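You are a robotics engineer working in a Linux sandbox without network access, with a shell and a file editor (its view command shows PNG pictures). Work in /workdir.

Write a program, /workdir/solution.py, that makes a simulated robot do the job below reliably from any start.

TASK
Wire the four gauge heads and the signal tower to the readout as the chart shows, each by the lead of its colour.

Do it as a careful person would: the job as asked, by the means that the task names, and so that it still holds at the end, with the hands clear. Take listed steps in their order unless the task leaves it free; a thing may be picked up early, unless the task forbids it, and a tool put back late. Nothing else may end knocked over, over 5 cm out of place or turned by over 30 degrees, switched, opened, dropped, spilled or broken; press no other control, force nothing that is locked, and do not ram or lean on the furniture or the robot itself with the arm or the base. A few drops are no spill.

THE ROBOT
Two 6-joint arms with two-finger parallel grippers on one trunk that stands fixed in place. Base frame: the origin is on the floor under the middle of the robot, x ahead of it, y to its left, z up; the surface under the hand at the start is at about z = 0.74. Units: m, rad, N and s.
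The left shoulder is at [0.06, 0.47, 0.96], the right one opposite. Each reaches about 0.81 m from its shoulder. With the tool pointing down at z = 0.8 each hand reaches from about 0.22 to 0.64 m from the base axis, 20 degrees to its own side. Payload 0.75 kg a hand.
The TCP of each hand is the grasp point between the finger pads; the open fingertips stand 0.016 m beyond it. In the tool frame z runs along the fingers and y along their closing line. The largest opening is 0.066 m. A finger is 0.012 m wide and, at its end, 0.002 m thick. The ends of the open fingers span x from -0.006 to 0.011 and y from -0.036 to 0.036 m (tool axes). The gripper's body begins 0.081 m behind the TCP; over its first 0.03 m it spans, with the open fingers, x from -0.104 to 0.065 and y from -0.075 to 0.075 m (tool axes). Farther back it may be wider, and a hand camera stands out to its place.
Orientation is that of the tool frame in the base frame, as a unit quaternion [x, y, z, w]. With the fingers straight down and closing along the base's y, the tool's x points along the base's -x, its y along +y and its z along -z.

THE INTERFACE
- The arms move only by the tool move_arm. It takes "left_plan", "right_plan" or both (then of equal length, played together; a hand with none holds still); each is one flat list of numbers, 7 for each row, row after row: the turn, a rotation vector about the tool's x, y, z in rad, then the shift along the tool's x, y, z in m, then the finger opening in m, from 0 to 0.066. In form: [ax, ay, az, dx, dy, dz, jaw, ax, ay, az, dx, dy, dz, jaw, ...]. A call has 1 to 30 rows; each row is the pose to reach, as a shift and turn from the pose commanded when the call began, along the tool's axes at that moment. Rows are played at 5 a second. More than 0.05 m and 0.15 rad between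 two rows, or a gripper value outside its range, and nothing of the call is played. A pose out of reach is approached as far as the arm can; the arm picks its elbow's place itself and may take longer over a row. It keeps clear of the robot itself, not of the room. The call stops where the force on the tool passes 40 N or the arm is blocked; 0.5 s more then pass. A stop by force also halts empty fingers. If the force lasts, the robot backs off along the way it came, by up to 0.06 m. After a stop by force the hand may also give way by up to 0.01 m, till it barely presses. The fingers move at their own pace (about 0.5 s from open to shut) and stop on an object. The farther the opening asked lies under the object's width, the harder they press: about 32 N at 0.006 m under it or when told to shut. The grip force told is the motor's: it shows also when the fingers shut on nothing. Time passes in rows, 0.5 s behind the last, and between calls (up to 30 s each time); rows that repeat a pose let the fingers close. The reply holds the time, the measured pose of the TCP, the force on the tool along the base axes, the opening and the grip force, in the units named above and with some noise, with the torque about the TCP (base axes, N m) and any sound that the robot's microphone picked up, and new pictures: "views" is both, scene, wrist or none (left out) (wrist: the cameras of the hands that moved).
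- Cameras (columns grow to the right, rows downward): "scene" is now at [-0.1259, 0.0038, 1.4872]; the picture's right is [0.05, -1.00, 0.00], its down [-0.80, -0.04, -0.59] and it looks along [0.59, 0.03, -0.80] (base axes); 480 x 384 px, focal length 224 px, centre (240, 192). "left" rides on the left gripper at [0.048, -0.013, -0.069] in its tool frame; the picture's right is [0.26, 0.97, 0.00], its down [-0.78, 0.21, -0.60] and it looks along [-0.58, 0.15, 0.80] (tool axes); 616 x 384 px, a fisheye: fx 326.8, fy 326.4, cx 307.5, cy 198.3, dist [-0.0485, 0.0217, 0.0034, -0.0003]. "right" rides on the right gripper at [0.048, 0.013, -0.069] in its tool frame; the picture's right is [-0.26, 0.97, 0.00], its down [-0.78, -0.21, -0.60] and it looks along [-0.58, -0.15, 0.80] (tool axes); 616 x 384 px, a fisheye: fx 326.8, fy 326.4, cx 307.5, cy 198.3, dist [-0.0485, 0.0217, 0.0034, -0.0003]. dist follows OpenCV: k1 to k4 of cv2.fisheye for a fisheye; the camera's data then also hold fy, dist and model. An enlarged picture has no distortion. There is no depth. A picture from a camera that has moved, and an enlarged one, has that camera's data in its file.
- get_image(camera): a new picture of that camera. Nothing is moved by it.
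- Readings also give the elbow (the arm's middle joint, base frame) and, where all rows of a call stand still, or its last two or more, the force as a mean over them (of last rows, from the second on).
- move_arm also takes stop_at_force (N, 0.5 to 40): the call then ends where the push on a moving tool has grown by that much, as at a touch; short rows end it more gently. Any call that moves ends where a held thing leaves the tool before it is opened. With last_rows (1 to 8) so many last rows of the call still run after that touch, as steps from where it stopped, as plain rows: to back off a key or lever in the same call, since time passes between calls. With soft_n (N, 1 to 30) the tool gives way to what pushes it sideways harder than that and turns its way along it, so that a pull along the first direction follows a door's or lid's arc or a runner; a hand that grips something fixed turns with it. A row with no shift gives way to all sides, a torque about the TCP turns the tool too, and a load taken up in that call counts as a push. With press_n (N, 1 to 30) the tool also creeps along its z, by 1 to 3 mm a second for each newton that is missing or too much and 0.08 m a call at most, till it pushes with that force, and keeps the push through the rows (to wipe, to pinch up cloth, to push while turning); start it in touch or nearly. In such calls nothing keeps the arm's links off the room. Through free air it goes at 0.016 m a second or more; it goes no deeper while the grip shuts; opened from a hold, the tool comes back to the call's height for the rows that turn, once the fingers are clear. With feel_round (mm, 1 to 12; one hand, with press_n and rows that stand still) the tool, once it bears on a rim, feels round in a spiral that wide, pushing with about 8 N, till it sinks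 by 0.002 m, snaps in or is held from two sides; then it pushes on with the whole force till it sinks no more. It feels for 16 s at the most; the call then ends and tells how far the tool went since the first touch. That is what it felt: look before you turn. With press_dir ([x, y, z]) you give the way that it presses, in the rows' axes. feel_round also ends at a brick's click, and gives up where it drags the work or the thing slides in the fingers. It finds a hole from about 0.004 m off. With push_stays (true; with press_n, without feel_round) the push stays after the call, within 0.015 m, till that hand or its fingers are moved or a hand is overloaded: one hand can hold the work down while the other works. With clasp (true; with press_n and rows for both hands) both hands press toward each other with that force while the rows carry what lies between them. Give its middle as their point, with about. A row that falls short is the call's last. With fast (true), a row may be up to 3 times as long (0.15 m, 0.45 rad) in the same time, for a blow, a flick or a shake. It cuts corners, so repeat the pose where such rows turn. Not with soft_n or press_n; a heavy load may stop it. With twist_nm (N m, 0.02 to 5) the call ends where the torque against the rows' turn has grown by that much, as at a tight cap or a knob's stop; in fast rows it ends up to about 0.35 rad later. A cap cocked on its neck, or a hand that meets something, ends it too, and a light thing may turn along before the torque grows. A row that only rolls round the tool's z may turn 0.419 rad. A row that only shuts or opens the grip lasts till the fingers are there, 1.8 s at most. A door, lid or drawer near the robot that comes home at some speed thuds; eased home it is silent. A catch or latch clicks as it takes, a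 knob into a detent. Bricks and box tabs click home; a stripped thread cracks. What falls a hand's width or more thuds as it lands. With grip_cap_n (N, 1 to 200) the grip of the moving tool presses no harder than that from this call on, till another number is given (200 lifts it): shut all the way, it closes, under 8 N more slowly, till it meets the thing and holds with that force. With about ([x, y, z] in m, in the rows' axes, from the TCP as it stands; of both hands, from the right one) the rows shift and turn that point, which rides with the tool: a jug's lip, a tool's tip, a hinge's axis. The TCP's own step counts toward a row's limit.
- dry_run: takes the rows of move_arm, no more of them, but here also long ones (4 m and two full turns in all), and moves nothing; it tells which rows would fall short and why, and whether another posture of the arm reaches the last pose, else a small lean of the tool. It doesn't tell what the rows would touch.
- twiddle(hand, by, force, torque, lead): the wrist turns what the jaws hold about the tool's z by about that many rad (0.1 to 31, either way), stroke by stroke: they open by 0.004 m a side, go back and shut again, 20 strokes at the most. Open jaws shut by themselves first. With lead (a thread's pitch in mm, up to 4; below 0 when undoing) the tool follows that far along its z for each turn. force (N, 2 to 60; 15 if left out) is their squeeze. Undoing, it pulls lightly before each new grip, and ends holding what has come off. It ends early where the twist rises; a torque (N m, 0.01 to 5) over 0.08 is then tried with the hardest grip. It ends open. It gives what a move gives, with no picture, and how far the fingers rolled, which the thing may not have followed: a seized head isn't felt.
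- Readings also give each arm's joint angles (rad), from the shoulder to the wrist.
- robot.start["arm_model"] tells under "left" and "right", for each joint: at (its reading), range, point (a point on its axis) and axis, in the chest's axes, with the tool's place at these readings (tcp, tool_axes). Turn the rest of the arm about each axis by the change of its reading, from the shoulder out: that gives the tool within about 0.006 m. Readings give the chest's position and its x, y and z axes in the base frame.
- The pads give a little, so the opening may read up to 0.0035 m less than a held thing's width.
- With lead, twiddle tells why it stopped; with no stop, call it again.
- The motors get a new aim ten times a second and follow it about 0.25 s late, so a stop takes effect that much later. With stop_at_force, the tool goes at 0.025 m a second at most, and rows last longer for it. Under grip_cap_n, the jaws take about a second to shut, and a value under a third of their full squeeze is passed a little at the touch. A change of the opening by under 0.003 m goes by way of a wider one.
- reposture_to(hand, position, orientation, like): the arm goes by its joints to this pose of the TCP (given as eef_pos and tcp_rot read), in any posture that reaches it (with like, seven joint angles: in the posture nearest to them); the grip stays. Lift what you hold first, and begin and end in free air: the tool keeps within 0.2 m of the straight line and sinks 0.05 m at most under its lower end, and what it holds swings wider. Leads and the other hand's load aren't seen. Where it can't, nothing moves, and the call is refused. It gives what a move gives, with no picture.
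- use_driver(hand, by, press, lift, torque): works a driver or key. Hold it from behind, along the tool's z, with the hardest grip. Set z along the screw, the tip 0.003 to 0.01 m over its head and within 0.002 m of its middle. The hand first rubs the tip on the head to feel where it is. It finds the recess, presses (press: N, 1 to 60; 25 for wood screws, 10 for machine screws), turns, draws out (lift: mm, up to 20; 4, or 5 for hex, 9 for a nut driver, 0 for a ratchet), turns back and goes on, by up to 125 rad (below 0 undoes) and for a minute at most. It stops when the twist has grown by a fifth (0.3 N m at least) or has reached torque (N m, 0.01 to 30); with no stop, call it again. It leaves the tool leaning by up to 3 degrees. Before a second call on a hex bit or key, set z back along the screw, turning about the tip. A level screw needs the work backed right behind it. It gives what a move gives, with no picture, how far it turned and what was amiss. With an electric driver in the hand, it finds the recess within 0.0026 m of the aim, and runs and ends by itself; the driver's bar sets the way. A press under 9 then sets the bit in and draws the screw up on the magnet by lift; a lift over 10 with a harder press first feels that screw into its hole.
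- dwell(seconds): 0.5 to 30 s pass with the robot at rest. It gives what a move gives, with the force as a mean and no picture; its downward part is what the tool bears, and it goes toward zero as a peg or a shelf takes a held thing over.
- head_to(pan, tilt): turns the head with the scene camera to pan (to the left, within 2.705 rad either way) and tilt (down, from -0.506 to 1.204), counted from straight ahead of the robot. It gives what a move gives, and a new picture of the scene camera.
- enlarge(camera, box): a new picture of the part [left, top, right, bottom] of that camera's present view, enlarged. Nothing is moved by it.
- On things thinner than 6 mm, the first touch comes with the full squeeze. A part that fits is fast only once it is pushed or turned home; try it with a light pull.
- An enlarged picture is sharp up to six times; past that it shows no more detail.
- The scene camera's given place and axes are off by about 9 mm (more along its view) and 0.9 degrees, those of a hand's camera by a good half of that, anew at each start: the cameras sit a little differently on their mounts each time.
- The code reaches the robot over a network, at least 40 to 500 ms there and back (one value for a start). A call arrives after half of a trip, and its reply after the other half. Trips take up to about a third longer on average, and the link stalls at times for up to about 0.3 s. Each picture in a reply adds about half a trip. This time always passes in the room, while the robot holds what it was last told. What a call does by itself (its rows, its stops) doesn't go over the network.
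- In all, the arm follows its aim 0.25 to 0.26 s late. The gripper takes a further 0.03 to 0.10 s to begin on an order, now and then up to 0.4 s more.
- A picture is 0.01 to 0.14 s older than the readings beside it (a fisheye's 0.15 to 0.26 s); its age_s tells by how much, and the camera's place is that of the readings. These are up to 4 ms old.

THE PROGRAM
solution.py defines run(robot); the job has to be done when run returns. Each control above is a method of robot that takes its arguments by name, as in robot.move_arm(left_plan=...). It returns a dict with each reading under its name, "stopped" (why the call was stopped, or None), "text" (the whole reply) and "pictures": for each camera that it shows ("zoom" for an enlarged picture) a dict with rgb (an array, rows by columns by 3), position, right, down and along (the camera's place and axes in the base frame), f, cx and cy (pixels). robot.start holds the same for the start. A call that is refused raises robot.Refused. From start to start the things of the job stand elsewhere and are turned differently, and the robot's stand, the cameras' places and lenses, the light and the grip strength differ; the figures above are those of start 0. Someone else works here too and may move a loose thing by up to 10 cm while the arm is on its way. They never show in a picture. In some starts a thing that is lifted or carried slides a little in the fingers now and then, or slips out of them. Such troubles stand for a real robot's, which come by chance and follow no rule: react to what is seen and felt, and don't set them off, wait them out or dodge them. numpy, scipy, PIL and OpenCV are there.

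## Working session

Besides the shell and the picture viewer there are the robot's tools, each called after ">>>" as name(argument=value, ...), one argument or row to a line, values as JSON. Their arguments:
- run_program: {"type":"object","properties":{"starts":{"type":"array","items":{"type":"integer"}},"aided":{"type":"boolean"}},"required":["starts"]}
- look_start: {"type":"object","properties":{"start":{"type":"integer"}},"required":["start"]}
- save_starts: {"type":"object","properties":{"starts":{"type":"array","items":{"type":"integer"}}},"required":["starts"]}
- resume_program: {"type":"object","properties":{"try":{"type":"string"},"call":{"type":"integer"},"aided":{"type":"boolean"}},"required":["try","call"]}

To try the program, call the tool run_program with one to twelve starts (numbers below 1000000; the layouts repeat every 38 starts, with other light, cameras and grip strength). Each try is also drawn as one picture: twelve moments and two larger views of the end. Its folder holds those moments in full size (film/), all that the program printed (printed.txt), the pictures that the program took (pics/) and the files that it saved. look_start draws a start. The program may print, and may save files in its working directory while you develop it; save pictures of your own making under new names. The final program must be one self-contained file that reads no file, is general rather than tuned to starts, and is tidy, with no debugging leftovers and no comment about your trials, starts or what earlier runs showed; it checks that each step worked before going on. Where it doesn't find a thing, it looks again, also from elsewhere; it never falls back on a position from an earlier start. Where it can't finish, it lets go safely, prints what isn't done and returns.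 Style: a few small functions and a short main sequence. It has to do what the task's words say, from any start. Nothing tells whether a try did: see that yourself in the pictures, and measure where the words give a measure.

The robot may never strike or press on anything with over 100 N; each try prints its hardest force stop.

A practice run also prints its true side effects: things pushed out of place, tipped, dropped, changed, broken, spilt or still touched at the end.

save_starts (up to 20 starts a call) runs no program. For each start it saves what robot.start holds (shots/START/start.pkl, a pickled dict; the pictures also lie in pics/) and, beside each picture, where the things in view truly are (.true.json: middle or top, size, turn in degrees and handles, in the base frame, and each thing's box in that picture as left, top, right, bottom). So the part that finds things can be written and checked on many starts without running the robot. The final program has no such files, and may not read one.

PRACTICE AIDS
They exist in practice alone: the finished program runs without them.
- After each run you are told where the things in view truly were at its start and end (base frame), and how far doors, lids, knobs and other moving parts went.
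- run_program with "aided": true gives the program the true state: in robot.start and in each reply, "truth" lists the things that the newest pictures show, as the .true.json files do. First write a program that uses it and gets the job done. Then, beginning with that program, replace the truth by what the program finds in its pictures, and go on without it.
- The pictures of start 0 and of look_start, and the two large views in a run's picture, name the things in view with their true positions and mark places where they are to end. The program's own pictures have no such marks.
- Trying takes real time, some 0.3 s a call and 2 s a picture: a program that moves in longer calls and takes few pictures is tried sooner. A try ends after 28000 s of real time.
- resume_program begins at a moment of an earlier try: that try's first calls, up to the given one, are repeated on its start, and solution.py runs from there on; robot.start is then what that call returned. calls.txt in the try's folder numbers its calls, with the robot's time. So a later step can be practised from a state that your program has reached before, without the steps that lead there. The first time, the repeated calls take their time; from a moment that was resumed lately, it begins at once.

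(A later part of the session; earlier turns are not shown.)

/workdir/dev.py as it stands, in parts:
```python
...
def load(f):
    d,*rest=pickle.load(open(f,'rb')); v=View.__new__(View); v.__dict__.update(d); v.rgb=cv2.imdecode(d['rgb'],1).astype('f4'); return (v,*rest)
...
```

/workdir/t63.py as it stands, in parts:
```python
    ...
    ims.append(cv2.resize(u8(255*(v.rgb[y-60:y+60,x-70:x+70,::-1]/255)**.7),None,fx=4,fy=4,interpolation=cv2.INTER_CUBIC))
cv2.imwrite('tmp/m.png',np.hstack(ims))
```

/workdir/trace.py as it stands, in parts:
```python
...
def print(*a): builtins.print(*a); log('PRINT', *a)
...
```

```bash
cd /workdir && cat runs/042_start380944/pics/006_zoom.json; echo; python3 - <<'E'
import json,glob,re,numpy as np
fs=sorted(glob.glob('runs/042_start380944/pics/*.json'),key=lambda f:int(re.search(r'/(\d+)_[a-z]+\.json',f).group(1)))
out=[]
for f in fs:
    d=json.load(open(f)); p=d['position']
    if p[2]>1.3 and 'zoom' in f: continue
    out.append(f.split('/')[-1][:-5].replace('_zoom','z').replace('_scene','S')+('' if p[2]>1.3 else '(%d,%d,%d)'%tuple(np.array(p)*1000)))
print(' '.join(out))
E
sed -n 160,196p runs/042_start380944/calls.txt | tr '\n' ';'
```

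```text
{"position": [-0.1236, -0.0001, 1.4899], "right": [-0.0013, -1.0, 0.0], "down": [-0.7837, 0.001, -0.6212], "along": [0.6212, -0.0008, -0.7837], "f": 1171.0, "cx": 966.0, "cy": 840.0, "age_s": 0.119}
000_left(265,149,1154) 000S 000_right(277,-122,1126) 001S 005S 020_left(279,211,1004) 022_left(348,152,937) 024_left(363,129,952) 027_left(434,143,1016) 029_left(356,273,913) 032_left(359,382,963) 034_left(360,315,946) 036_left(413,342,1006) 039_left(296,217,900) 043_right(293,-95,999) 046_right(353,-30,935) 048_right(370,-7,952) 050_right(443,-16,1015) 053_right(367,-152,918) 055_right(378,-262,957) 058_right(371,-195,941) 060_right(430,-217,1004) 063_right(304,-101,899) 065S 077z(344,-207,832) 079z(345,-206,819) 087z(344,-208,838) 090z(424,-10,820) 092z(430,-5,833) 098z(424,-6,822) 100z(427,-10,822) 111S 123z(384,-225,825) 125z(384,-227,810) 133z(384,-228,827) 135z(366,-310,815) 137z(368,-314,814) 149S 161z(270,-278,832) 163z(267,-277,817) 170z(268,-273,838) 173z(351,-73,823) 175z(355,-72,826) 187S 199z(261,-231,831) 201z(261,-235,815) 208z(262,-228,838) 211z(273,-238,867) 220S 231z(276,-191,833) 234z(271,-193,817) 240z(273,-195,838) 247S 258z(401,-23,835) 261z(405,-28,831) 267z(399,-19,831) 269z(435,14,835) 271z(437,18,832) 282S 293z(457,88,834) 295z(460,91,823) 302z(456,91,832) 304z(434,57,833) 306z(437,56,831) 316S 327z(427,102,833) 329z(429,101,824) 336z(428,107,836) 342S 353z(340,59,836) 355z(339,61,822) 362z(336,55,828) 371S 398S 409z(313,162,827) 411z(319,147,832) 417z(326,141,852) 424S 435z(361,39,836) 437z(347,19,825) 443z(347,16,853) 452S 481S 492z(426,332,839) 494z(417,326,822) 500z(420,328,846) 502z(414,236,826) 505z(421,235,830) 515S 526z(369,341,837) 528z(367,340,824) 534z(364,340,842) 536z(434,152,826) 538z(440,147,831) 544z(433,148,822) 546z(438,151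,824) 557S 580S 591z(320,26,839) 593z(316,29,825) 599z(312,33,834) 601z(435,106,831) 603z(438,105,828) 608z(432,96,825) 610z(440,107,825) 620S 631z(296,-22,838) 633z(293,-20,829) 639z(287,-14,832) 641z(520,350,840) 643z(528,358,831) 654S 665z(330,54,829) 667z(323,37,813) 673z(320,34,845) 681S 692z(368,35,835) 694z(366,34,821) 701z(360,33,827) 709S 738S 749z(308,65,826) 751z(307,57,810) 757z(306,54,841) 765S 776z(367,45,844) 778z(359,41,829) 784z(360,41,843) 790S 801z(313,-73,813) 803z(311,-74,800) 809z(314,-81,825) 811z(308,-62,865) 818S 829z(305,-75,842) 831z(304,-77,829) 837z(300,-77,843) 844S 855z(286,-64,813) 857z(286,-65,799) 863z(287,-68,814) 869S 880z(292,-100,833) 882z(290,-102,818) 888z(280,-107,838) 896S 907z(292,-86,825) 909z(289,-90,810) 916z(291,-90,827) 924S 935z(293,-81,833) 937z(290,-83,817) 943z(292,-86,833) 949S 960z(368,-143,813) 963S 974z(374,-148,825) 976z(378,-161,820) 982z(380,-163,846) 988S 1008S 1019z(283,-97,842) 1021z(278,-97,827) 1027z(278,-100,845) 1035S 1046z(305,-93,823) 1048z(306,-94,811) 1054z(302,-91,821) 1060S 1071z(282,-1,835) 1073z(278,-2,818) 1079z(278,-6,831) 1086S 1097z(265,5,826) 1099z(261,3,811) 1106z(262,0,823) 1113S 1124z(248,12,816) 1126z(247,10,801) 1132z(246,5,810) 1140S 1151z(265,-33,849) 1153z(266,-30,836) 1159z(263,-24,846) 1165S 1176z(282,-59,843) 1178z(279,-57,829) 1185z(277,-62,839) 1193S 1224S 1249S 1260z(298,-57,839) 1262z(316,-49,828) 1268z(305,-48,837) 1277S 1305S 1316z(308,-52,835) 1318z(304,-54,819) 1324z(304,-56,833) 1326z(307,-53,872) 1333S 1344z(326,-80,858) 1346z(318,-76,839) 1353z(319,-79,852) 1359S 1370z(281,-95,825) 1372z(281,-97,811) 1378z(280,-97,827) 1386S 1411S 1435S 1446z(308,-48,816) 1448z(308,-51,801) 1455z(307,-54,815) 1462S 1472z(359,-460,986) 1474z(324,-391,986) 1476z(366,-210,989) 1478z(476,-465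,984) 1480z(444,-394,985) 1482z(488,-214,988) 1484z(532,-374,986) 1486z(491,-305,983) 1488z(519,-125,988) 1490z(424,-230,988) 1492z(404,-154,989) 1494z(361,-349,990) 1496z(325,-275,989) 1498z(369,-99,986) 1500z(405,-269,984) 1502z(363,-200,987) 1504z(391,-22,989) 1506z(332,-92,986) 1508z(314,-15,989) 1510z(357,-578,989) 1512z(321,-504,992) 1514z(365,-324,987) 1516z(420,-493,985) 1518z(378,-427,987) 1520z(407,-242,988) 1522z(279,-306,986) 1524z(257,-228,988) 1526z(342,-68,985) 1529z(559,506,985) 1531z(557,428,972) 1534z(491,375,988) 1536z(464,302,990) 1538z(539,139,994) 1540z(399,544,991) 1542z(400,465,988) 1544z(526,338,989) 1546z(355,463,990) 1548z(328,391,990) 1550z(401,229,989) 1552z(507,357,988) 1554z(508,277,988) 1556z(390,250,983) 1558z(365,177,991) 1562z(439,-4,837) 1564z(438,0,818) 1570z(433,-6,828) 1572z(410,-14,825) 1574z(414,-12,828)
160 210.7 s move_arm;161 212.1 s move_arm;162 213.3 s move_arm;163 217.0 s move_arm;164 217.1 s get_image;165 217.3 s enlarge;166 217.4 s enlarge;167 217.6 s enlarge;168 217.8 s enlarge;169 217.9 s enlarge;170 218.1 s enlarge;171 218.2 s enlarge;172 218.4 s enlarge;173 228.6 s move_arm;174 229.6 s move_arm;175 229.7 s enlarge;176 230.8 s move_arm;177 230.9 s enlarge;178 232.1 s move_arm;179 233.1 s move_arm;180 234.1 s move_arm;181 235.2 s move_arm;182 236.6 s move_arm;183 237.8 s move_arm;184 237.9 s enlarge;185 240.8 s move_arm;186 240.9 s enlarge;187 245.4 s move_arm;188 249.8 s move_arm;189 250.8 s move_arm;190 252.2 s move_arm;191 253.4 s move_arm;192 257.9 s move_arm;193 258.8 s reposture_to;194 258.9 s get_image;195 259.1 s enlarge;196 259.2 s enlarge;
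```

```bash
cd /workdir && cat > mos.py <<'E'
import sys,json,glob,re,numpy as np,cv2
run=sys.argv[1]
def load(n):
    f=glob.glob(f'runs/{run}/pics/{n:03d}_*.png')
    if not f: return None,None
    return cv2.imread(f[0]),json.load(open(f[0][:-3]+'json'))
ims=[]
for a in sys.argv[2:]:
    n=int(a.rstrip('S'))
    if a.endswith('S'):
        ts=[]
        k=n+1
        while True:
            im,d=load(k)
            if im is None or d['position'][2]<1.3 or d['f']<600: break
            ts.append((im,d)); k+=1
        cx=max(d['cx'] for _,d in ts); cy=max(d['cy'] for _,d in ts)
        h,w=ts[0][0].shape[:2]
        W=int(cx-min(d['cx'] for _,d in ts))+w; H=int(cy-min(d['cy'] for _,d in ts))+h
        M=np.zeros((H+2,W+2,3),np.uint8)
        for im,d in ts:
            x,y=int(round(cx-d['cx'])),int(round(cy-d['cy'])); M[y:y+h,x:x+w]=im
        M=M[H-600:H, W//2-300:W//2+600]
        im=cv2.resize(M,(660,440),interpolation=cv2.INTER_AREA)
    else:
        im=cv2.resize(load(n)[0],(660,440))
    im=np.clip((im/255.)**0.7*280,0,255).astype(np.uint8)
    cv2.putText(im,a,(5,20),0,0.7,(0,255,255),2); ims.append(im)
while len(ims)%3: ims.append(np.zeros_like(ims[0]))
cv2.imwrite('tmp/m.png',np.vstack([np.hstack(ims[i:i+3]) for i in range(0,len(ims),3)]))
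E
python3 mos.py 042_start380944 65S 149S 187S 208 211 220S 247S 282S 316S 342S 371S 424S
```

```text
(no output)
```

View /workdir/tmp/m.png

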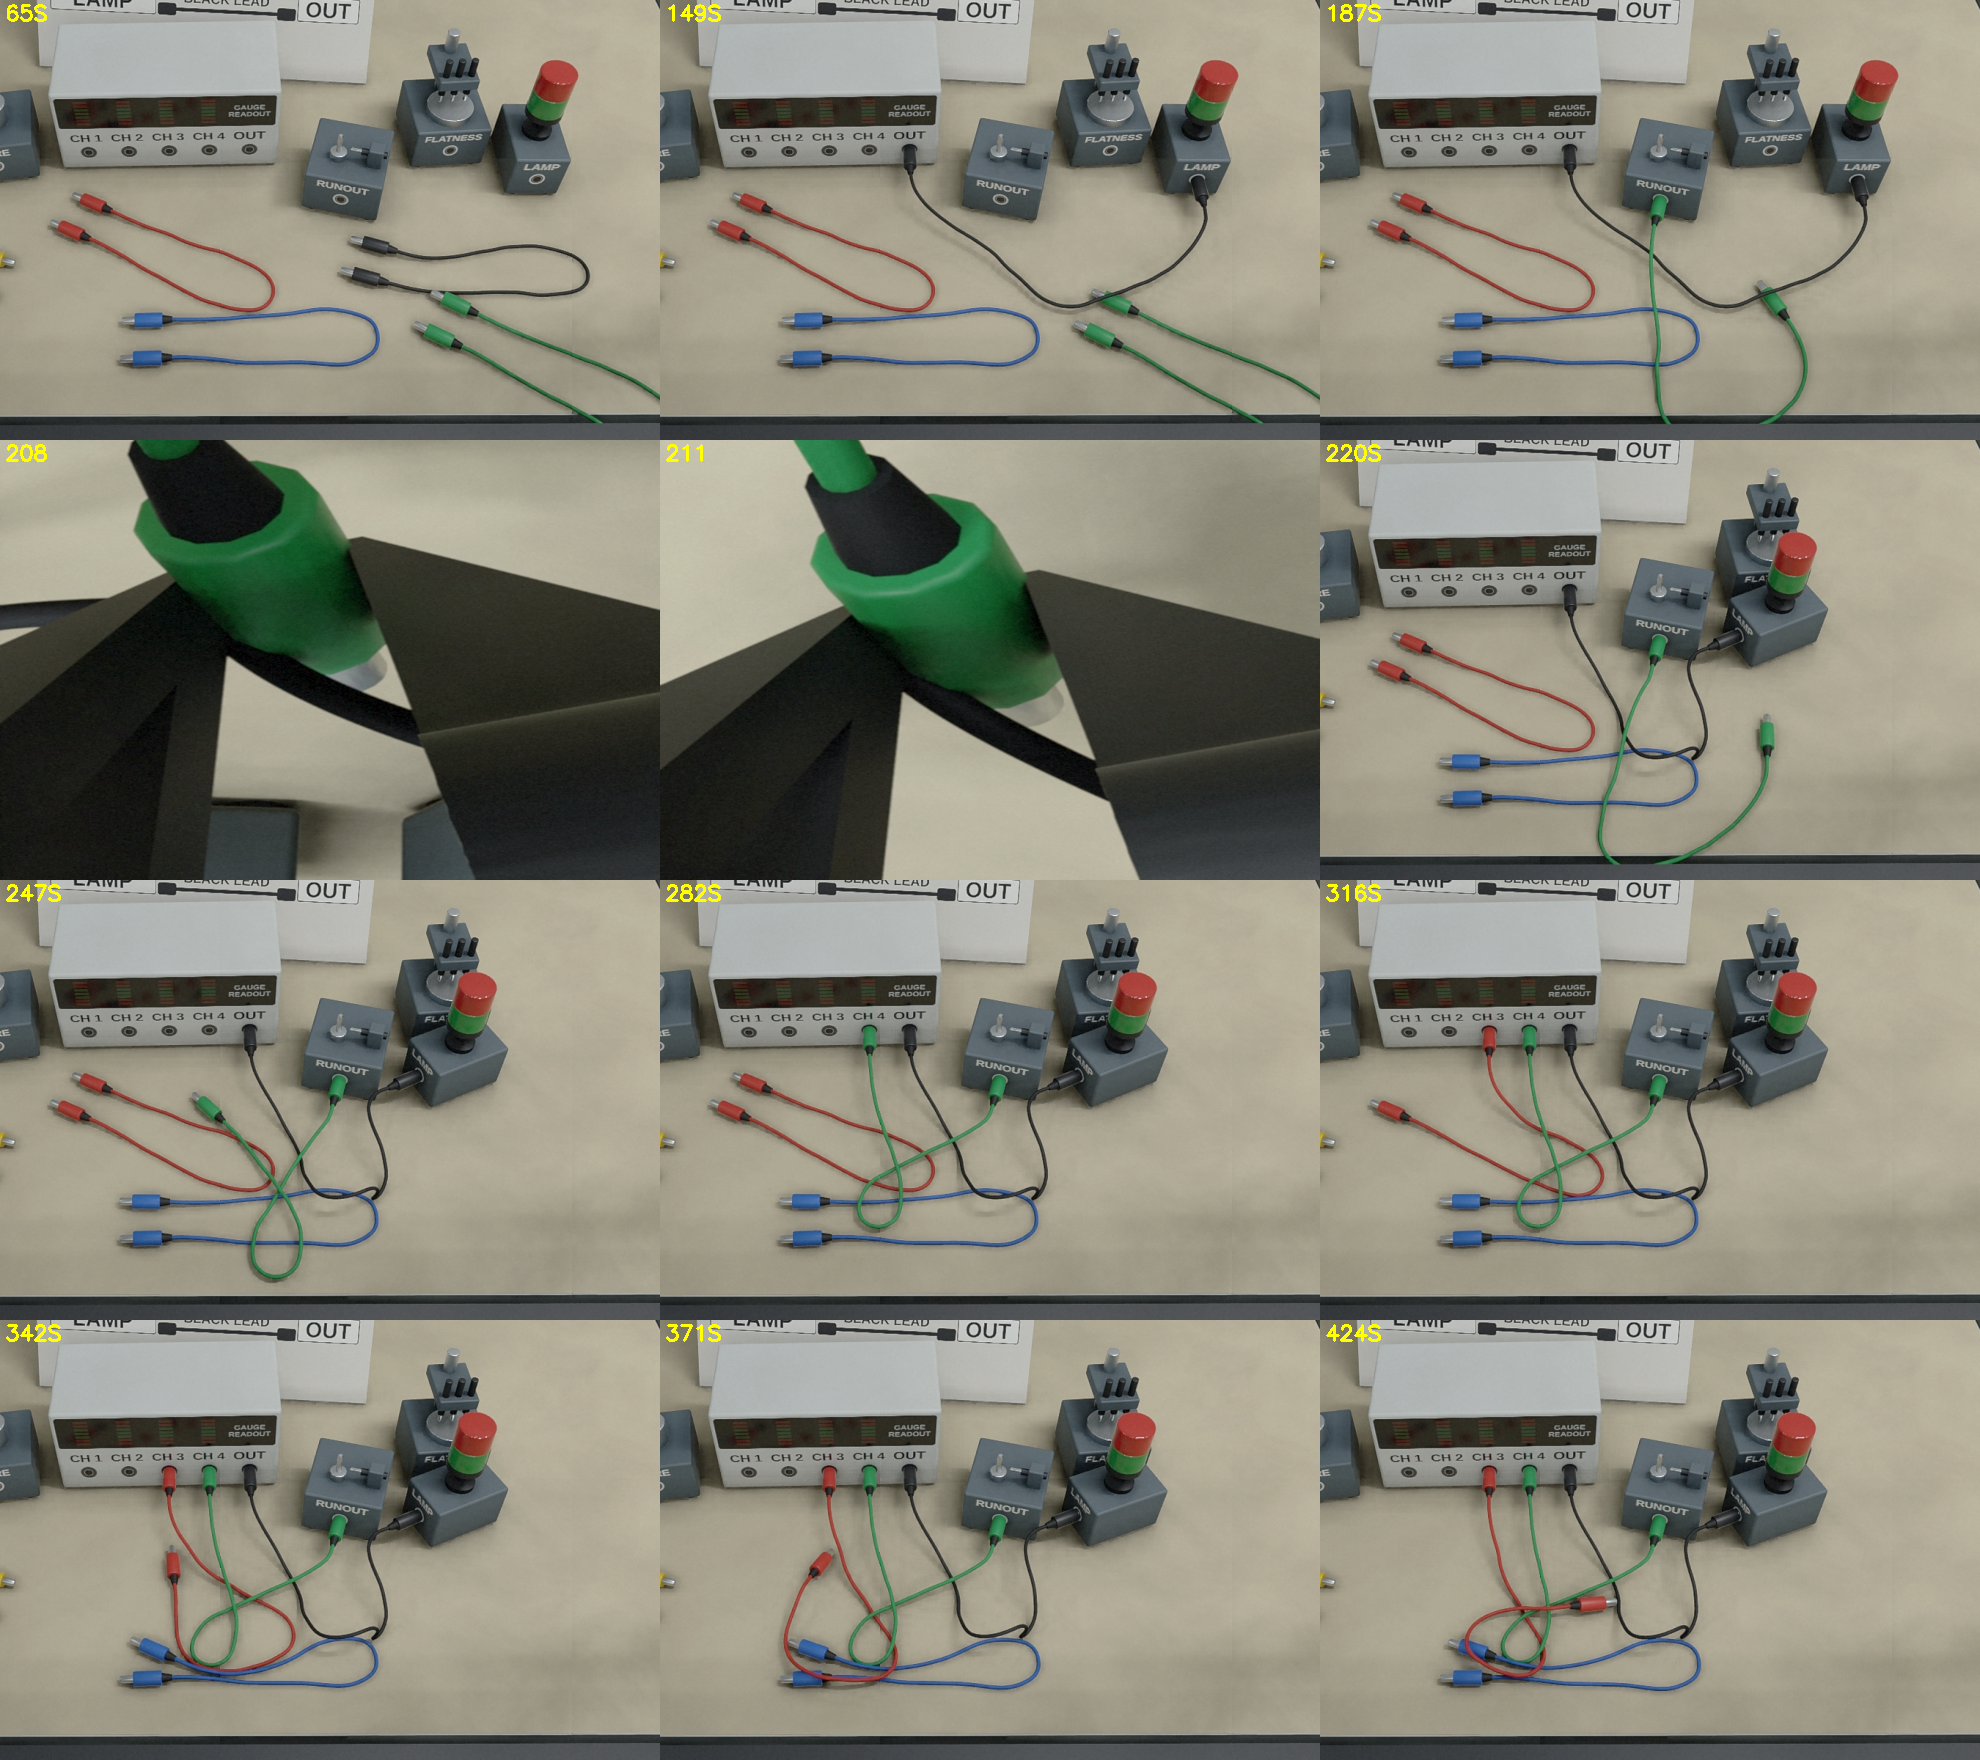

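```bash
cd /workdir && sed -n 420,612p solution.py; sed -n 1625,1790p solution.py
```

```text
def read_label(view, at, ring, margin=0.0):
    """The lettering above a socket, as seen from straight ahead."""
    half = (0.025 if ring is PORT_RING else 0.05) + margin
    grey = view.plane(apply(at, (0, half, 0.036 + margin)), -LABEL_STEP * at[:3, 1], (0, 0, -LABEL_STEP),
                      (round(2 * half / LABEL_STEP), round((0.029 + 2 * margin) / LABEL_STEP))).mean(2)
    operation = cv2.MORPH_BLACKHAT if ring is PORT_RING else cv2.MORPH_TOPHAT
    return blur(cv2.morphologyEx(grey, operation, np.ones((13, 13), np.uint8)), 1.0)


def shape_behind(view, at):
    """The shape of a socket's device, by what stands on its housing: a lamp, a black probe or neither."""
    lamp, probe, housing = (sample(view.rgb, view.project(apply(at, points))[None]) for points in (
        lattice((0.045,), (-0.008, 0, 0.008), np.linspace(0.06, 0.11, 8)),
        lattice((0.04,), np.linspace(-0.006, 0.006, 13), (0.09, 0.094, 0.098)),
        lattice((0.005, 0.01), (-0.025, -0.02, 0.02, 0.025), (0.04,))))
    if sum(likeness(lamp, colour).mean() for colour in ("red", "green")) > 0.5:
        return TOWER
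    return TALL_HEAD if np.percentile(probe.max(2), 15) < 0.52 * np.median(housing.max(2)) else LOW_HEAD


def find_sockets(view):
    """The empty sockets that show clearly, from left to right."""
    fits, sockets = [], []
    for ring, pixel, diameter in ring_marks(view):
        place = view.on_level(pixel, SOCKET_Z)
        size = diameter / view.focal[0] * np.linalg.norm(place - view.camera[:3, 3])
        if 0.014 < size < 0.025 and 0.3 < place[0] < 0.8 and abs(place[1]) < 0.7:
            fits += [(*fit_ring(view, ring, pose(*place, yaw), (0, 0, 0.25, 0.001, 0.001, 0)), ring)
                     for yaw in (-20, 20)]
    for at, found, ring in sorted(fits, key=lambda fit: -fit[1]):
        hole = sample(view.rgb, view.project(apply(at, circles((0, 0.003))))[None])
        if (found > 0.72 and abs(yaw_of(at)) < 80 and all(distance(at, other.at) > 0.02 for other in sockets)
                and (hole.max(2).mean() < 45 or all(likeness(hole, colour).mean() < 0.5 for colour in HUES))):
            sockets.append(Socket(at, ring, read_label(view, at, ring), shape_behind(view, at)))
    return sorted(sockets, key=lambda socket: -socket.at[1, 3])


def label_poses(view, head):
    """Poses round a head's last one at which its label seems to show, the likeliest first."""
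    margin, lettering, fits = 0.1, head.label[:50], []
    for yaw in range(-80, 81, 5):
        at = head.at @ pose(yaw=yaw)
        scores = cv2.matchTemplate(read_label(view, at, head.ring, margin), lettering, cv2.TM_CCOEFF_NORMED)
        _, score, _, corner = cv2.minMaxLoc(scores)
        pixel = view.project(apply(at, (0, *(margin - LABEL_STEP * np.array(corner)))))
        fits.append((score, pose(*view.on_level(pixel, SOCKET_Z), yaw_of(at))))
    return [at for _, at in sorted(fits, key=lambda fit: -fit[0])]


def see_seated(view, head):
    """Whether a head shows with its plug in; follows it if a lead has pulled it away."""
    def shows(guess):
        at, found = fit_plug(view, head.colour, guess, (0, 0, 0.1, 0.005, 0.005, 0))
        seen = found > 0.38 and head.named_in(read_label(view, at, head.ring)) > 0.75
        if seen and (distance(at, head.at) > 0.008 or abs(yaw_of(inverse(at) @ head.at)) > 12):
            head.at = at
        return seen

    return shows(head.at) or any(map(shows, label_poses(view, head)[:4]))


def facing(left, right):
    """The pose midway between two sockets of one face."""
    (x, y, _), middle = (left.at - right.at)[:3, 3], (left.at + right.at)[:3, 3] / 2
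    return left.at if left is right else pose(*middle, np.degrees(np.arctan2(-x, y)))


def find_ports(view, sockets):
    """The readout's row of sockets, filled in where a lead covers a part of a ring."""
    rings = [socket for socket in sockets if socket.ring is PORT_RING]
    pairs = [(a, b) for a, b in zip(rings, rings[1:]) if abs(distance(a.at, b.at) - PORT_PITCH) < 0.006]
    if not pairs:
        return []
    left, right = pairs[len(pairs) // 2]
    fits = [fit_ring(view, PORT_RING, facing(left, right) @ pose(y=-k * distance(left.at, right.at)),
                     (0, 0, 0.02, 0.002, 0.002, 0)) for k in np.arange(-3.5, 4)]
    row = max((fits[k:k + len(COLOURS)] for k in range(4)), key=lambda row: sum(found for _, found in row))
    return [Socket(at, PORT_RING, read_label(view, at, PORT_RING), [READOUT_SHAPE])
            for at, found in row if found > 0.5]


def chart_word(grey, end, length, span):
    """The word beside one end of a drawn lead; span is how far it may reach, in lead lengths."""
    x, y = np.meshgrid(np.arange(*sorted((0, span)), 0.004), np.arange(-0.16, 0.12, 0.004))
    patch = blur(sample(grey, end + x[..., None] * length + y[..., None] * (0, length[0])), 1.2)
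    ink = cv2.morphologyEx(patch, cv2.MORPH_BLACKHAT, np.ones((21, 21), np.uint8))
    for line in ((1, 41), (41, 1)):
        ink -= cv2.morphologyEx(ink, cv2.MORPH_OPEN, np.ones(line, np.uint8))
    return word_image(cv2.morphologyEx(ink, cv2.MORPH_OPEN, np.ones((3, 3), np.uint8)))


def read_chart(view, readout):
    """For each colour whose row shows: the words at the two ends of its drawn lead."""
    step = 0.0008
    rgb = view.plane(apply(readout, (0.2, 0.4, 0.36)), -step * readout[:3, 1], (0, 0, -step), (1000, 500))
    grey, rows = rgb.mean(2), {}
    for colour in COLOURS:
        mask = morph(likeness(rgb, colour) > 0.5, cv2.MORPH_OPEN, 3)
        labels, parts = blobs(mask)
        for k, _, _, width, height, area in parts:
            if not (100 < width < 280 and height < 0.45 * width and area < 0.08 * width ** 2):
                continue
            knobs, ends = blobs(morph(labels == k, cv2.MORPH_OPEN, 11))
            ends = sorted(tuple(np.argwhere(knobs == end[0]).mean(0)[::-1]) for end in ends)
            if len(ends) != 2 or ends[1][0] - ends[0][0] < 0.7 * width:
                continue
            middle, length = np.mean(ends, 0), 1.15 * np.subtract(ends[1], ends[0])
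            words = (chart_word(grey, middle - length / 2, length, -0.85),
                     chart_word(grey, middle + length / 2, length, 0.47))
            if all(word is not None for word in words):
                rows[colour] = words
    return rows


# ---------------------------------------------------------------- leads on the bench

class TopView:
    """Where each colour of lead shows on the bench, from above, at a pixel a millimetre."""

    CORNER = np.array([0.1, -0.7, TABLE_Z + PLUG_RADIUS])

    def __init__(self, view, boxes):
        rgb = view.plane(self.CORNER, (0.001, 0, 0), (0, 0.001, 0), (700, 1400))
        hidden = np.zeros(rgb.shape[:2], np.uint8)
        eye = view.camera[:3, 3]
        for at, low, high in boxes:
            rays = apply(at, lattice(*zip(low, high))) - eye
            shadow = eye + rays * (self.CORNER[2] - eye[2]) / np.minimum(rays[:, 2:], -0.01)
            cv2.fillConvexPoly(hidden, cv2.convexHull(self.pixels(shadow).astype(np.int32)), 1)
        middle = rgb[350:1050:4, 120:380:4].reshape(-1, 3)
        wood = np.median(middle[middle[:, 0] >= 0.6 * np.percentile(middle[:, 0], 97)], 0) + 1
        red, green, blue = cv2.split((blur(rgb, 0.8) + 2) / wood)
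        self.bare = ramp(np.abs(np.log(blue / red)), 0.2, 0.1) * ramp(green, 0.2, 0.3)
        labels, parts = blobs(morph(morph(self.bare > 0.5, cv2.MORPH_OPEN, 5), cv2.MORPH_CLOSE, 9))
        self.inland = morph(np.isin(labels, [part[0] for part in parts if part[5] > 9000]), cv2.MORPH_CLOSE, 51)
        self.maps = {colour: likeness(rgb, colour) for colour in HUES}
        plain, light = (1 - np.max(list(self.maps.values()), 0)) * (hidden == 0), np.max([red, green, blue], 0)
        thin = light / cv2.morphologyEx(np.minimum(light, 1.1), cv2.MORPH_CLOSE, np.ones((9, 9)))
        grey, lines = (1 - self.bare) * plain, ramp(thin, 0.7, 0.5) * cv2.erode(plain, np.ones((7, 7)))
        self.maps["black"] = np.maximum(grey * ramp(green, 0.65, 0.5), lines)
        self.metal = grey * ramp(green, 0.45, 0.6)
        self.clutter = np.max(list(self.maps.values()), 0)

    def pixels(self, points):
        return (points[..., :2] - self.CORNER[:2]) * 1000

    def mean(self, image, at, points):
        return float(sample(image, self.pixels(apply(at, points))[None]).mean())

    def plug_scores(self, colour, middles, yaw):
        own, turn = self.maps[colour], pose(yaw=yaw)[:2, :2]
        pattern = ((own, 1.0, range(-12, 13, 4), (-6, -3, 3, 6)),
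                   (own, -0.5, range(-12, 13, 6), (-11, 11)),
                   (own, -0.3, (-21, -18, 18, 21), (-8, 8)),
                   (own, -0.4, (19, 22, 25), (-1, 1)),
                   (self.bare, 0.5, range(-24, 25, 12), (-13, 13)),
                   (self.metal, 0.3, (17, 20, 23), (-1, 1)),
                   (self.maps["black"], 0.3, (-22, -20, -18), (-2, 0, 2)),
                   (own, 0.2, (-34, -31, -28), (0,)))
        return sum(weight * sample(image, middles[:, None] + lattice(xs, ys)[:, :2] @ turn.T).mean(1)
                   for image, weight, xs, ys in pattern)

    def plugs(self, colour, least):
        """Poses of the plugs of one colour that score at least that much, the clearest first."""
        thick = morph(morph(self.maps[colour] > 0.4, cv2.MORPH_CLOSE, 7), cv2.MORPH_OPEN, 7)
        middles = np.argwhere(thick & (self.inland | (colour != "black")))[:30000, ::-1]
        if not len(middles):
            return []
        yaws = np.arange(-180, 180, 5)
        scores = np.array([self.plug_scores(colour, middles, yaw) for yaw in yaws])
        found = []
        while scores.max() > least:
            turn, k = np.unravel_index(scores.argmax(), scores.shape)
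            found.append(pose(*(self.CORNER + (*middles[k] / 1000, 0)), yaws[turn]) @ pose(BODY / 2))
            scores[:, np.linalg.norm(middles - middles[k], axis=1) < 14] = 0
        return found


@dataclass(eq=False)
class Plug:
    at: np.ndarray
    colour: str
    top: TopView


# ---------------------------------------------------------------- an arm

FINGERTIP = frame((0, np.pi, 0), (0.0075, 0, 0.0165))      # the hand's frame in the tool's
STICTION = np.array([3.5, 12, 7, 4, 4, 2]) * 1e-3           # rad that a joint trails its aim
STIFFNESS = np.array([66, 200, 235, 52, 110, 9])            # N m a rad
REACH = 0.6                                                 # from the shoulder to the wrist
WIDE, AJAR, SHUT = 0.066, 0.029, 0.0


# ---------------------------------------------------------------- moving a head out of the way

MOST_SHIFT, MOST_TURN = 0.043, np.radians(24)      # how far from its place a head may be left
FAR = 2.4                                          # how many times as far it may go for a while
TIP, SWINGS = 0.14, np.radians([7.5, 15, 22.5, 30, 37.5])
HANDLE_GRIPS = [(tilt / 30, pose(tilt=tilt) @ pose(-0.005, 0, -0.01)) for tilt in (0, 12, 24, 36, 45)]


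@dataclass(eq=False)
class Walk:
    """A head goes through poses in steps: each tips it on one foot and swings it by an angle."""
    cost: float
    head: Socket
    steps: list
    poses: list

    @property
    def to(self):
        return self.poses[-1]


def handle_of(head):
    """Where the fingers take a head: by its lamp, or by the arm on its post."""
    return pose(0.045, 0, 0.104) if head.shape == TOWER else pose(0.05, 0, 0.08)


def tipping_force(head):
    return 4.2 if head.shape == TOWER else 6


def outward(foot):
    return unit((foot - HEAD_MIDDLE) * (1, 1, 0))


def swung(foot, angle, tip=0.0):
    """A head's motion in its own frame when it is tipped on a foot and swung round it."""
    return frame((0, 0, angle), foot) @ frame(tip * np.cross((0, 0, 1), outward(foot))) @ frame(place=-foot)


def straying(head, at):
    """The share of the allowed shift or turn that a head has used up at this pose."""
    change = inverse(head.origin) @ at
    return max(np.linalg.norm(apply(change, HEAD_MIDDLE) - HEAD_MIDDLE) / MOST_SHIFT,
               abs(np.radians(yaw_of(change))) / MOST_TURN)


def body_of(head):
    """Points on a head's housing, on its plug if that is in, and on the hand that holds it."""
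    depth, half, top = head.shape[0][1]
    return np.vstack([lattice(np.linspace(0, depth, 7), np.linspace(-half, half, 7), (-0.02, top - 0.003)),
                      apply(handle_of(head) @ HANDLE_GRIPS[0][1], hand_points(0.04)), PLUG_POINTS * head.done])


def others_than(bench, head):
    return [box for box in bench.obstacles() if box[0] is not head.at]


def misplacement(bench, head, at):
    """How bad a pose is for a head: far from its place or its port, close to a loose plug or on a lead."""
    housing = [(at, *head.shape[0])]
    port = next(port for port in bench.ports if port.colour == head.colour)
    total = np.interp(straying(head, at), (0, 0.7, 1, 1.15, FAR), (0, 0.5, 2.5, 9, 12))
    total += sum(1.5 * ramp(clearance(apply(plug.at, PLUG_POINTS), housing), 0.03, 0.01) for plug in bench.plugs)
    for colour in filter(bench.empty, bench.courses):
        total += np.interp(clearance(bench.courses[colour], housing), (-0.008, -0.001, 0.005, 0.012), (25, 3, 0.7, 0))
    return total + 15 * ramp(distance(at @ pose(-0.05), port.at @ pose(-0.05)) / CABLE, 0.74, 0.9) ** 2


def cramp(bench, head, moved):
    """What it costs to plug in at a head, with some of the heads moved."""
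    if head.done:
        return 0
    hold = cheapest(socket_holds(bench.arms, moved.get(head, head.at), bench.obstacles(moved)))
    return 2 * hold.cost if hold else 30


def walks(bench, head, leeway):
    """The poses that a head can get to without meeting anything, each by the fewest steps."""
    body, (depth, half, _) = body_of(head), head.shape[0][1]
    boxes = others_than(bench, head) + [(s.at, *LEAD_SHAPE) for s in bench.sockets if s.done and s is not head]
    boxes = [box for box in boxes if clearance(apply(head.at, body), [box]) < 0.15]
    feet = lattice((0.005, depth - 0.005), (0.005 - half, half - 0.005), (TABLE_Z - SOCKET_Z,))
    steps = [(foot, way * angle) for foot in feet for way in (-1, 1) for angle in SWINGS]
    tipped, upright = (np.array([swung(*step, tip) for step in steps]) for tip in (TIP, 0))
    limit, found, seen = max(leeway, straying(head, head.at)) + 0.6, [Walk(0, head, [], [head.at])], set()
    for walk in found:
        moves = walk.to @ tipped
        rooms = clearance(body @ moves[:, :3, :3].swapaxes(1, 2) + moves[:, None, :3, 3], [PLATFORM, *boxes])
        for k in np.flatnonzero(np.minimum.accumulate(rooms.reshape(-1, len(SWINGS)), 1) > 0.003):
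            to = walk.to @ upright[k]
            cell = (*np.round(apply(to, HEAD_MIDDLE) / (0.008 * limit - 0.004)), round(yaw_of(to)))
            if cell not in seen and straying(head, to) < limit:
                seen.add(cell)
                poses = [*walk.poses, walk.to @ swung(steps[k][0], 0, TIP), moves[k], to]
                found.append(Walk(walk.cost + 0.15, head, [*walk.steps, steps[k]], poses))
    before = misplacement(bench, head, head.at)
    for walk in found[1:]:
        if straying(head, walk.to) < leeway:
            walk.cost += 1.5 + misplacement(bench, head, walk.to) - before
            yield walk


def handle_holds(bench, walk):
    """How an arm can hold and tip a head all along its walk; the round lamp may be taken from the side."""
    head, handle = walk.head, handle_of(walk.head)
    way = [inverse(head.at @ handle) @ at @ handle for at in walk.poses[::-1]] + [pose(z=0.055)]
    grips = [(cost + abs(yaw) / 100, pose(yaw=yaw) @ grip) for cost, grip in HANDLE_GRIPS
             for yaw in ((0, -30, 30) if head.shape == TOWER else (0,))]
    pushes = [((at @ handle)[:3, 3], tipping_force(head) * at[:3, :3] @ outward(foot))
              for at, (foot, _) in zip(walk.poses[::3], walk.steps)]
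    for hold in holds(bench.arms, grips, head.at @ handle, way, (0,), others_than(bench, head), 0.05):
        hold.cost += sum(6 * ramp(hold.arm.torque(*push), 3.2, 4.2) for push in pushes)
        yield hold


def choose_walk(bench, troubled):
    """The first walk of the plan that helps a head most, or None.

    A plan moves one or two heads a little, or one so far that it has to be put back later.
    """
    near = sorted((head for head in bench.heads if distance(head.at, troubled.at) < 0.19),
                  key=lambda head: head is not troubled)
    walkers = [head for head in near if head.shape != LOW_HEAD and head.patience > 0]
    short = [walk for head in walkers for walk in walks(bench, head, 1)]
    long = [walk for head in walkers if head.patience > 3 for walk in walks(bench, head, FAR)]
    pairs = [(a, b) for a, b in itertools.combinations(short, 2) if a.head is not b.head]
    plans = [(walk,) for walk in short + long] + random.Random(0).sample(pairs, min(len(pairs), 8000))
    best, least = None, sum(cramp(bench, head, {}) for head in near)
    for plan in sorted(plans, key=lambda plan: sum(walk.cost for walk in plan)):
        total = sum(walk.cost for walk in plan)
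        for head in near:
            total += cramp(bench, head, {walk.head: walk.to for walk in plan}) if total < least else 0
        for walk in plan:
            total += next((hold.cost for hold in handle_holds(bench, walk)), np.inf) if total < least else 0
        if total < least:
            best, least = plan[-1], total
    return best


def swing(arm, head, foot, angle):
    """Tips the held head on one foot, swings it round that foot and sets it down."""
    at, grip, force = head.at, inverse(head.at) @ arm.hand, tipping_force(head)

    def lead(stages, force):
        hands = [at @ swung(foot, *stage) @ grip for stage in stages]
        way = (at @ swung(foot, stages[-1][0]))[:3, :3] @ outward(foot)
        arm.follow(hands, push=force * (way + (0, 0, 0.6)))
        return (hands[-1] - arm.hand)[:3, 3] @ way

    stages = [(0, TIP / 3), (0, 2 * TIP / 3), (0, TIP)]
    while lead(stages, force) > 0.004:
        stages, force = stages[-2:], force + 1.2
        if force > 12:
            raise Setback("a head in the way does not tip")
    for angles in np.array_split(np.linspace(0, angle, 7)[1:], 2):
        lead([(part, TIP) for part in angles], force)
    lead([(angle, 2 * TIP / 3), (angle, TIP / 3), (angle, 0)], 0.6 * force)
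    lead([(angle, 0)], 0)
    head.at = pose(*(arm.hand @ inverse(grip))[:2, 3], SOCKET_Z, yaw_of(arm.hand @ inverse(grip)))
    if distance(head.at, at @ swung(foot, angle)) > 0.012:
        raise Setback("a head in the way did not follow the hand")


def walk_head(bench, walk, hold):
    arm, hand, head = hold.arm, hold.at @ hold.grip, walk.head
```

```bash
cd /workdir && grep -n -A6 "caught_on\|see_seated\|'survey'\|def snap\|def save" trace.py | cut -c1-260; ls runs/041_start207332 | head -20; ls *.py; nproc
```

```text
13:def save(name, rgb):
14-    _S['img'] += 1; f = 'v%03d_%s.jpg' % (_S['img'], name)
15-    cv2.imwrite(f, np.clip(rgb, 0, 255).astype('u1')[..., ::-1], [cv2.IMWRITE_JPEG_QUALITY, 92]); return f
16-def dump(f, view, *rest):
17-    d = dict(view.__dict__); d['rgb'] = cv2.imencode('.jpg', np.clip(view.rgb, 0, 255).astype('u1'), [cv2.IMWRITE_JPEG_QUALITY, 97, cv2.IMWRITE_JPEG_SAMPLING_FACTOR, cv2.IMWRITE_JPEG_SAMPLING_FACTOR_444])[1]
18-    pickle.dump((d, *rest), open(f[:-4] + '.pkl', 'wb'))
19-def overlay(view, at, pts):
--
83:@wrap(Bench, 'survey')
84-def _(old, b):
85-    old(b); v = _S['view']; im = np.clip(v.rgb, 0, 255).astype('u1').copy()
86-    for p in b.plugs: cv2.arrowedLine(im, *[tuple(map(int, x)) for x in v.project(apply(p.at, [(-BODY, 0, 0), (PIN, 0, 0)]))], (255, 0, 255), 1, cv2.LINE_AA)
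87-    for s in b.sockets: cv2.line(im, *[tuple(map(int, x)) for x in v.project(apply(s.at, [(-.04, 0, 0), (0, 0, 0)]))], (0, 255, 255) if s.done else (255, 128, 0), 1, cv2.LINE_AA)
88:    n = save('survey', im); dump(n, v, state(b)); log('SURVEY', n, 'done', sum(s.done for s in b.sockets), 'plugs', len(b.plugs), 't %.0f' % (time.time() - _S['t']))
89-@wrap(G, 'find_sockets')
90-def _(old, view):
91-    r = old(view)
92-    if view.rgb.shape[1] < 700: n = save('search', view.rgb); dump(n, view); log('  search', n, [(len(s.ring), SH(s), P(s.at)) for s in r])
93-    return r
94-@wrap(G, 'assign_colours')
--
100:@wrap(G, 'caught_on')
101-def _(old, *a):
102-    r = old(*a)
103-    if r is not None: log('  CAUGHT', '%.0f' % (r * 1e3))
104-    return None if NOCATCH else r
105-@wrap(G, 'enter')
106-def _(old, m, held, nudge):
calls.txt
film
film.png
out.txt
pics
printed.txt
solution.py
start.pkl
v001_station.jpg
v001_station.pkl
v002_survey.jpg
v002_survey.pkl
v003_black.jpg
v003_black.pkl
v004_black.jpg
v004_black.pkl
v005_black.jpg
v005_black.pkl
v006_black.jpg
v006_black.pkl
an1.py
an10.py
an11.py
an12.py
an13.py
an14.py
an15.py
an16.py
an17.py
an18.py
an19.py
an2.py
an20.py
an21.py
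an3.py
an4.py
an5.py
an6.py
an7.py
an8.py
an9.py
body1.py
body2.py
cl.py
crop.py
dev.py
drift.py
e1.py
e2.py
e3.py
e4.py
e5.py
ed.py
ev.py
exp_arm.py
exp_arm2.py
exp_base.py
exp_kin.py
exp_lag.py
exp_press.py
exp_survey.py
fin.py
held.py
last.py
mkexp.py
mock.py
mont.py
mos.py
ms.py
q.py
sh.py
shots.py
socks.py
solution.py
st.py
sv.py
t0.py
t1.py
t10.py
t11.py
t12.py
t13.py
t14.py
t15.py
t2.py
t20.py
t21.py
t22.py
t23.py
t24.py
t25.py
t26.py
t27.py
t28.py
t29.py
t3.py
t30.py
t31.py
t32.py
t33.py
t34.py
t35.py
t36.py
t37.py
t38.py
t39.py
t4.py
t40.py
t41.py
t42.py
t43.py
t44.py
t45.py
t46.py
t47.py
t48.py
t49.py
t5.py
t50.py
t51.py
t52.py
t53.py
t54.py
t55.py
t56.py
t57.py
t6.py
t60.py
t61.py
t62.py
t63.py
t64.py
t65.py
t7.py
t8.py
t9.py
trace.py
whole.py
2
```

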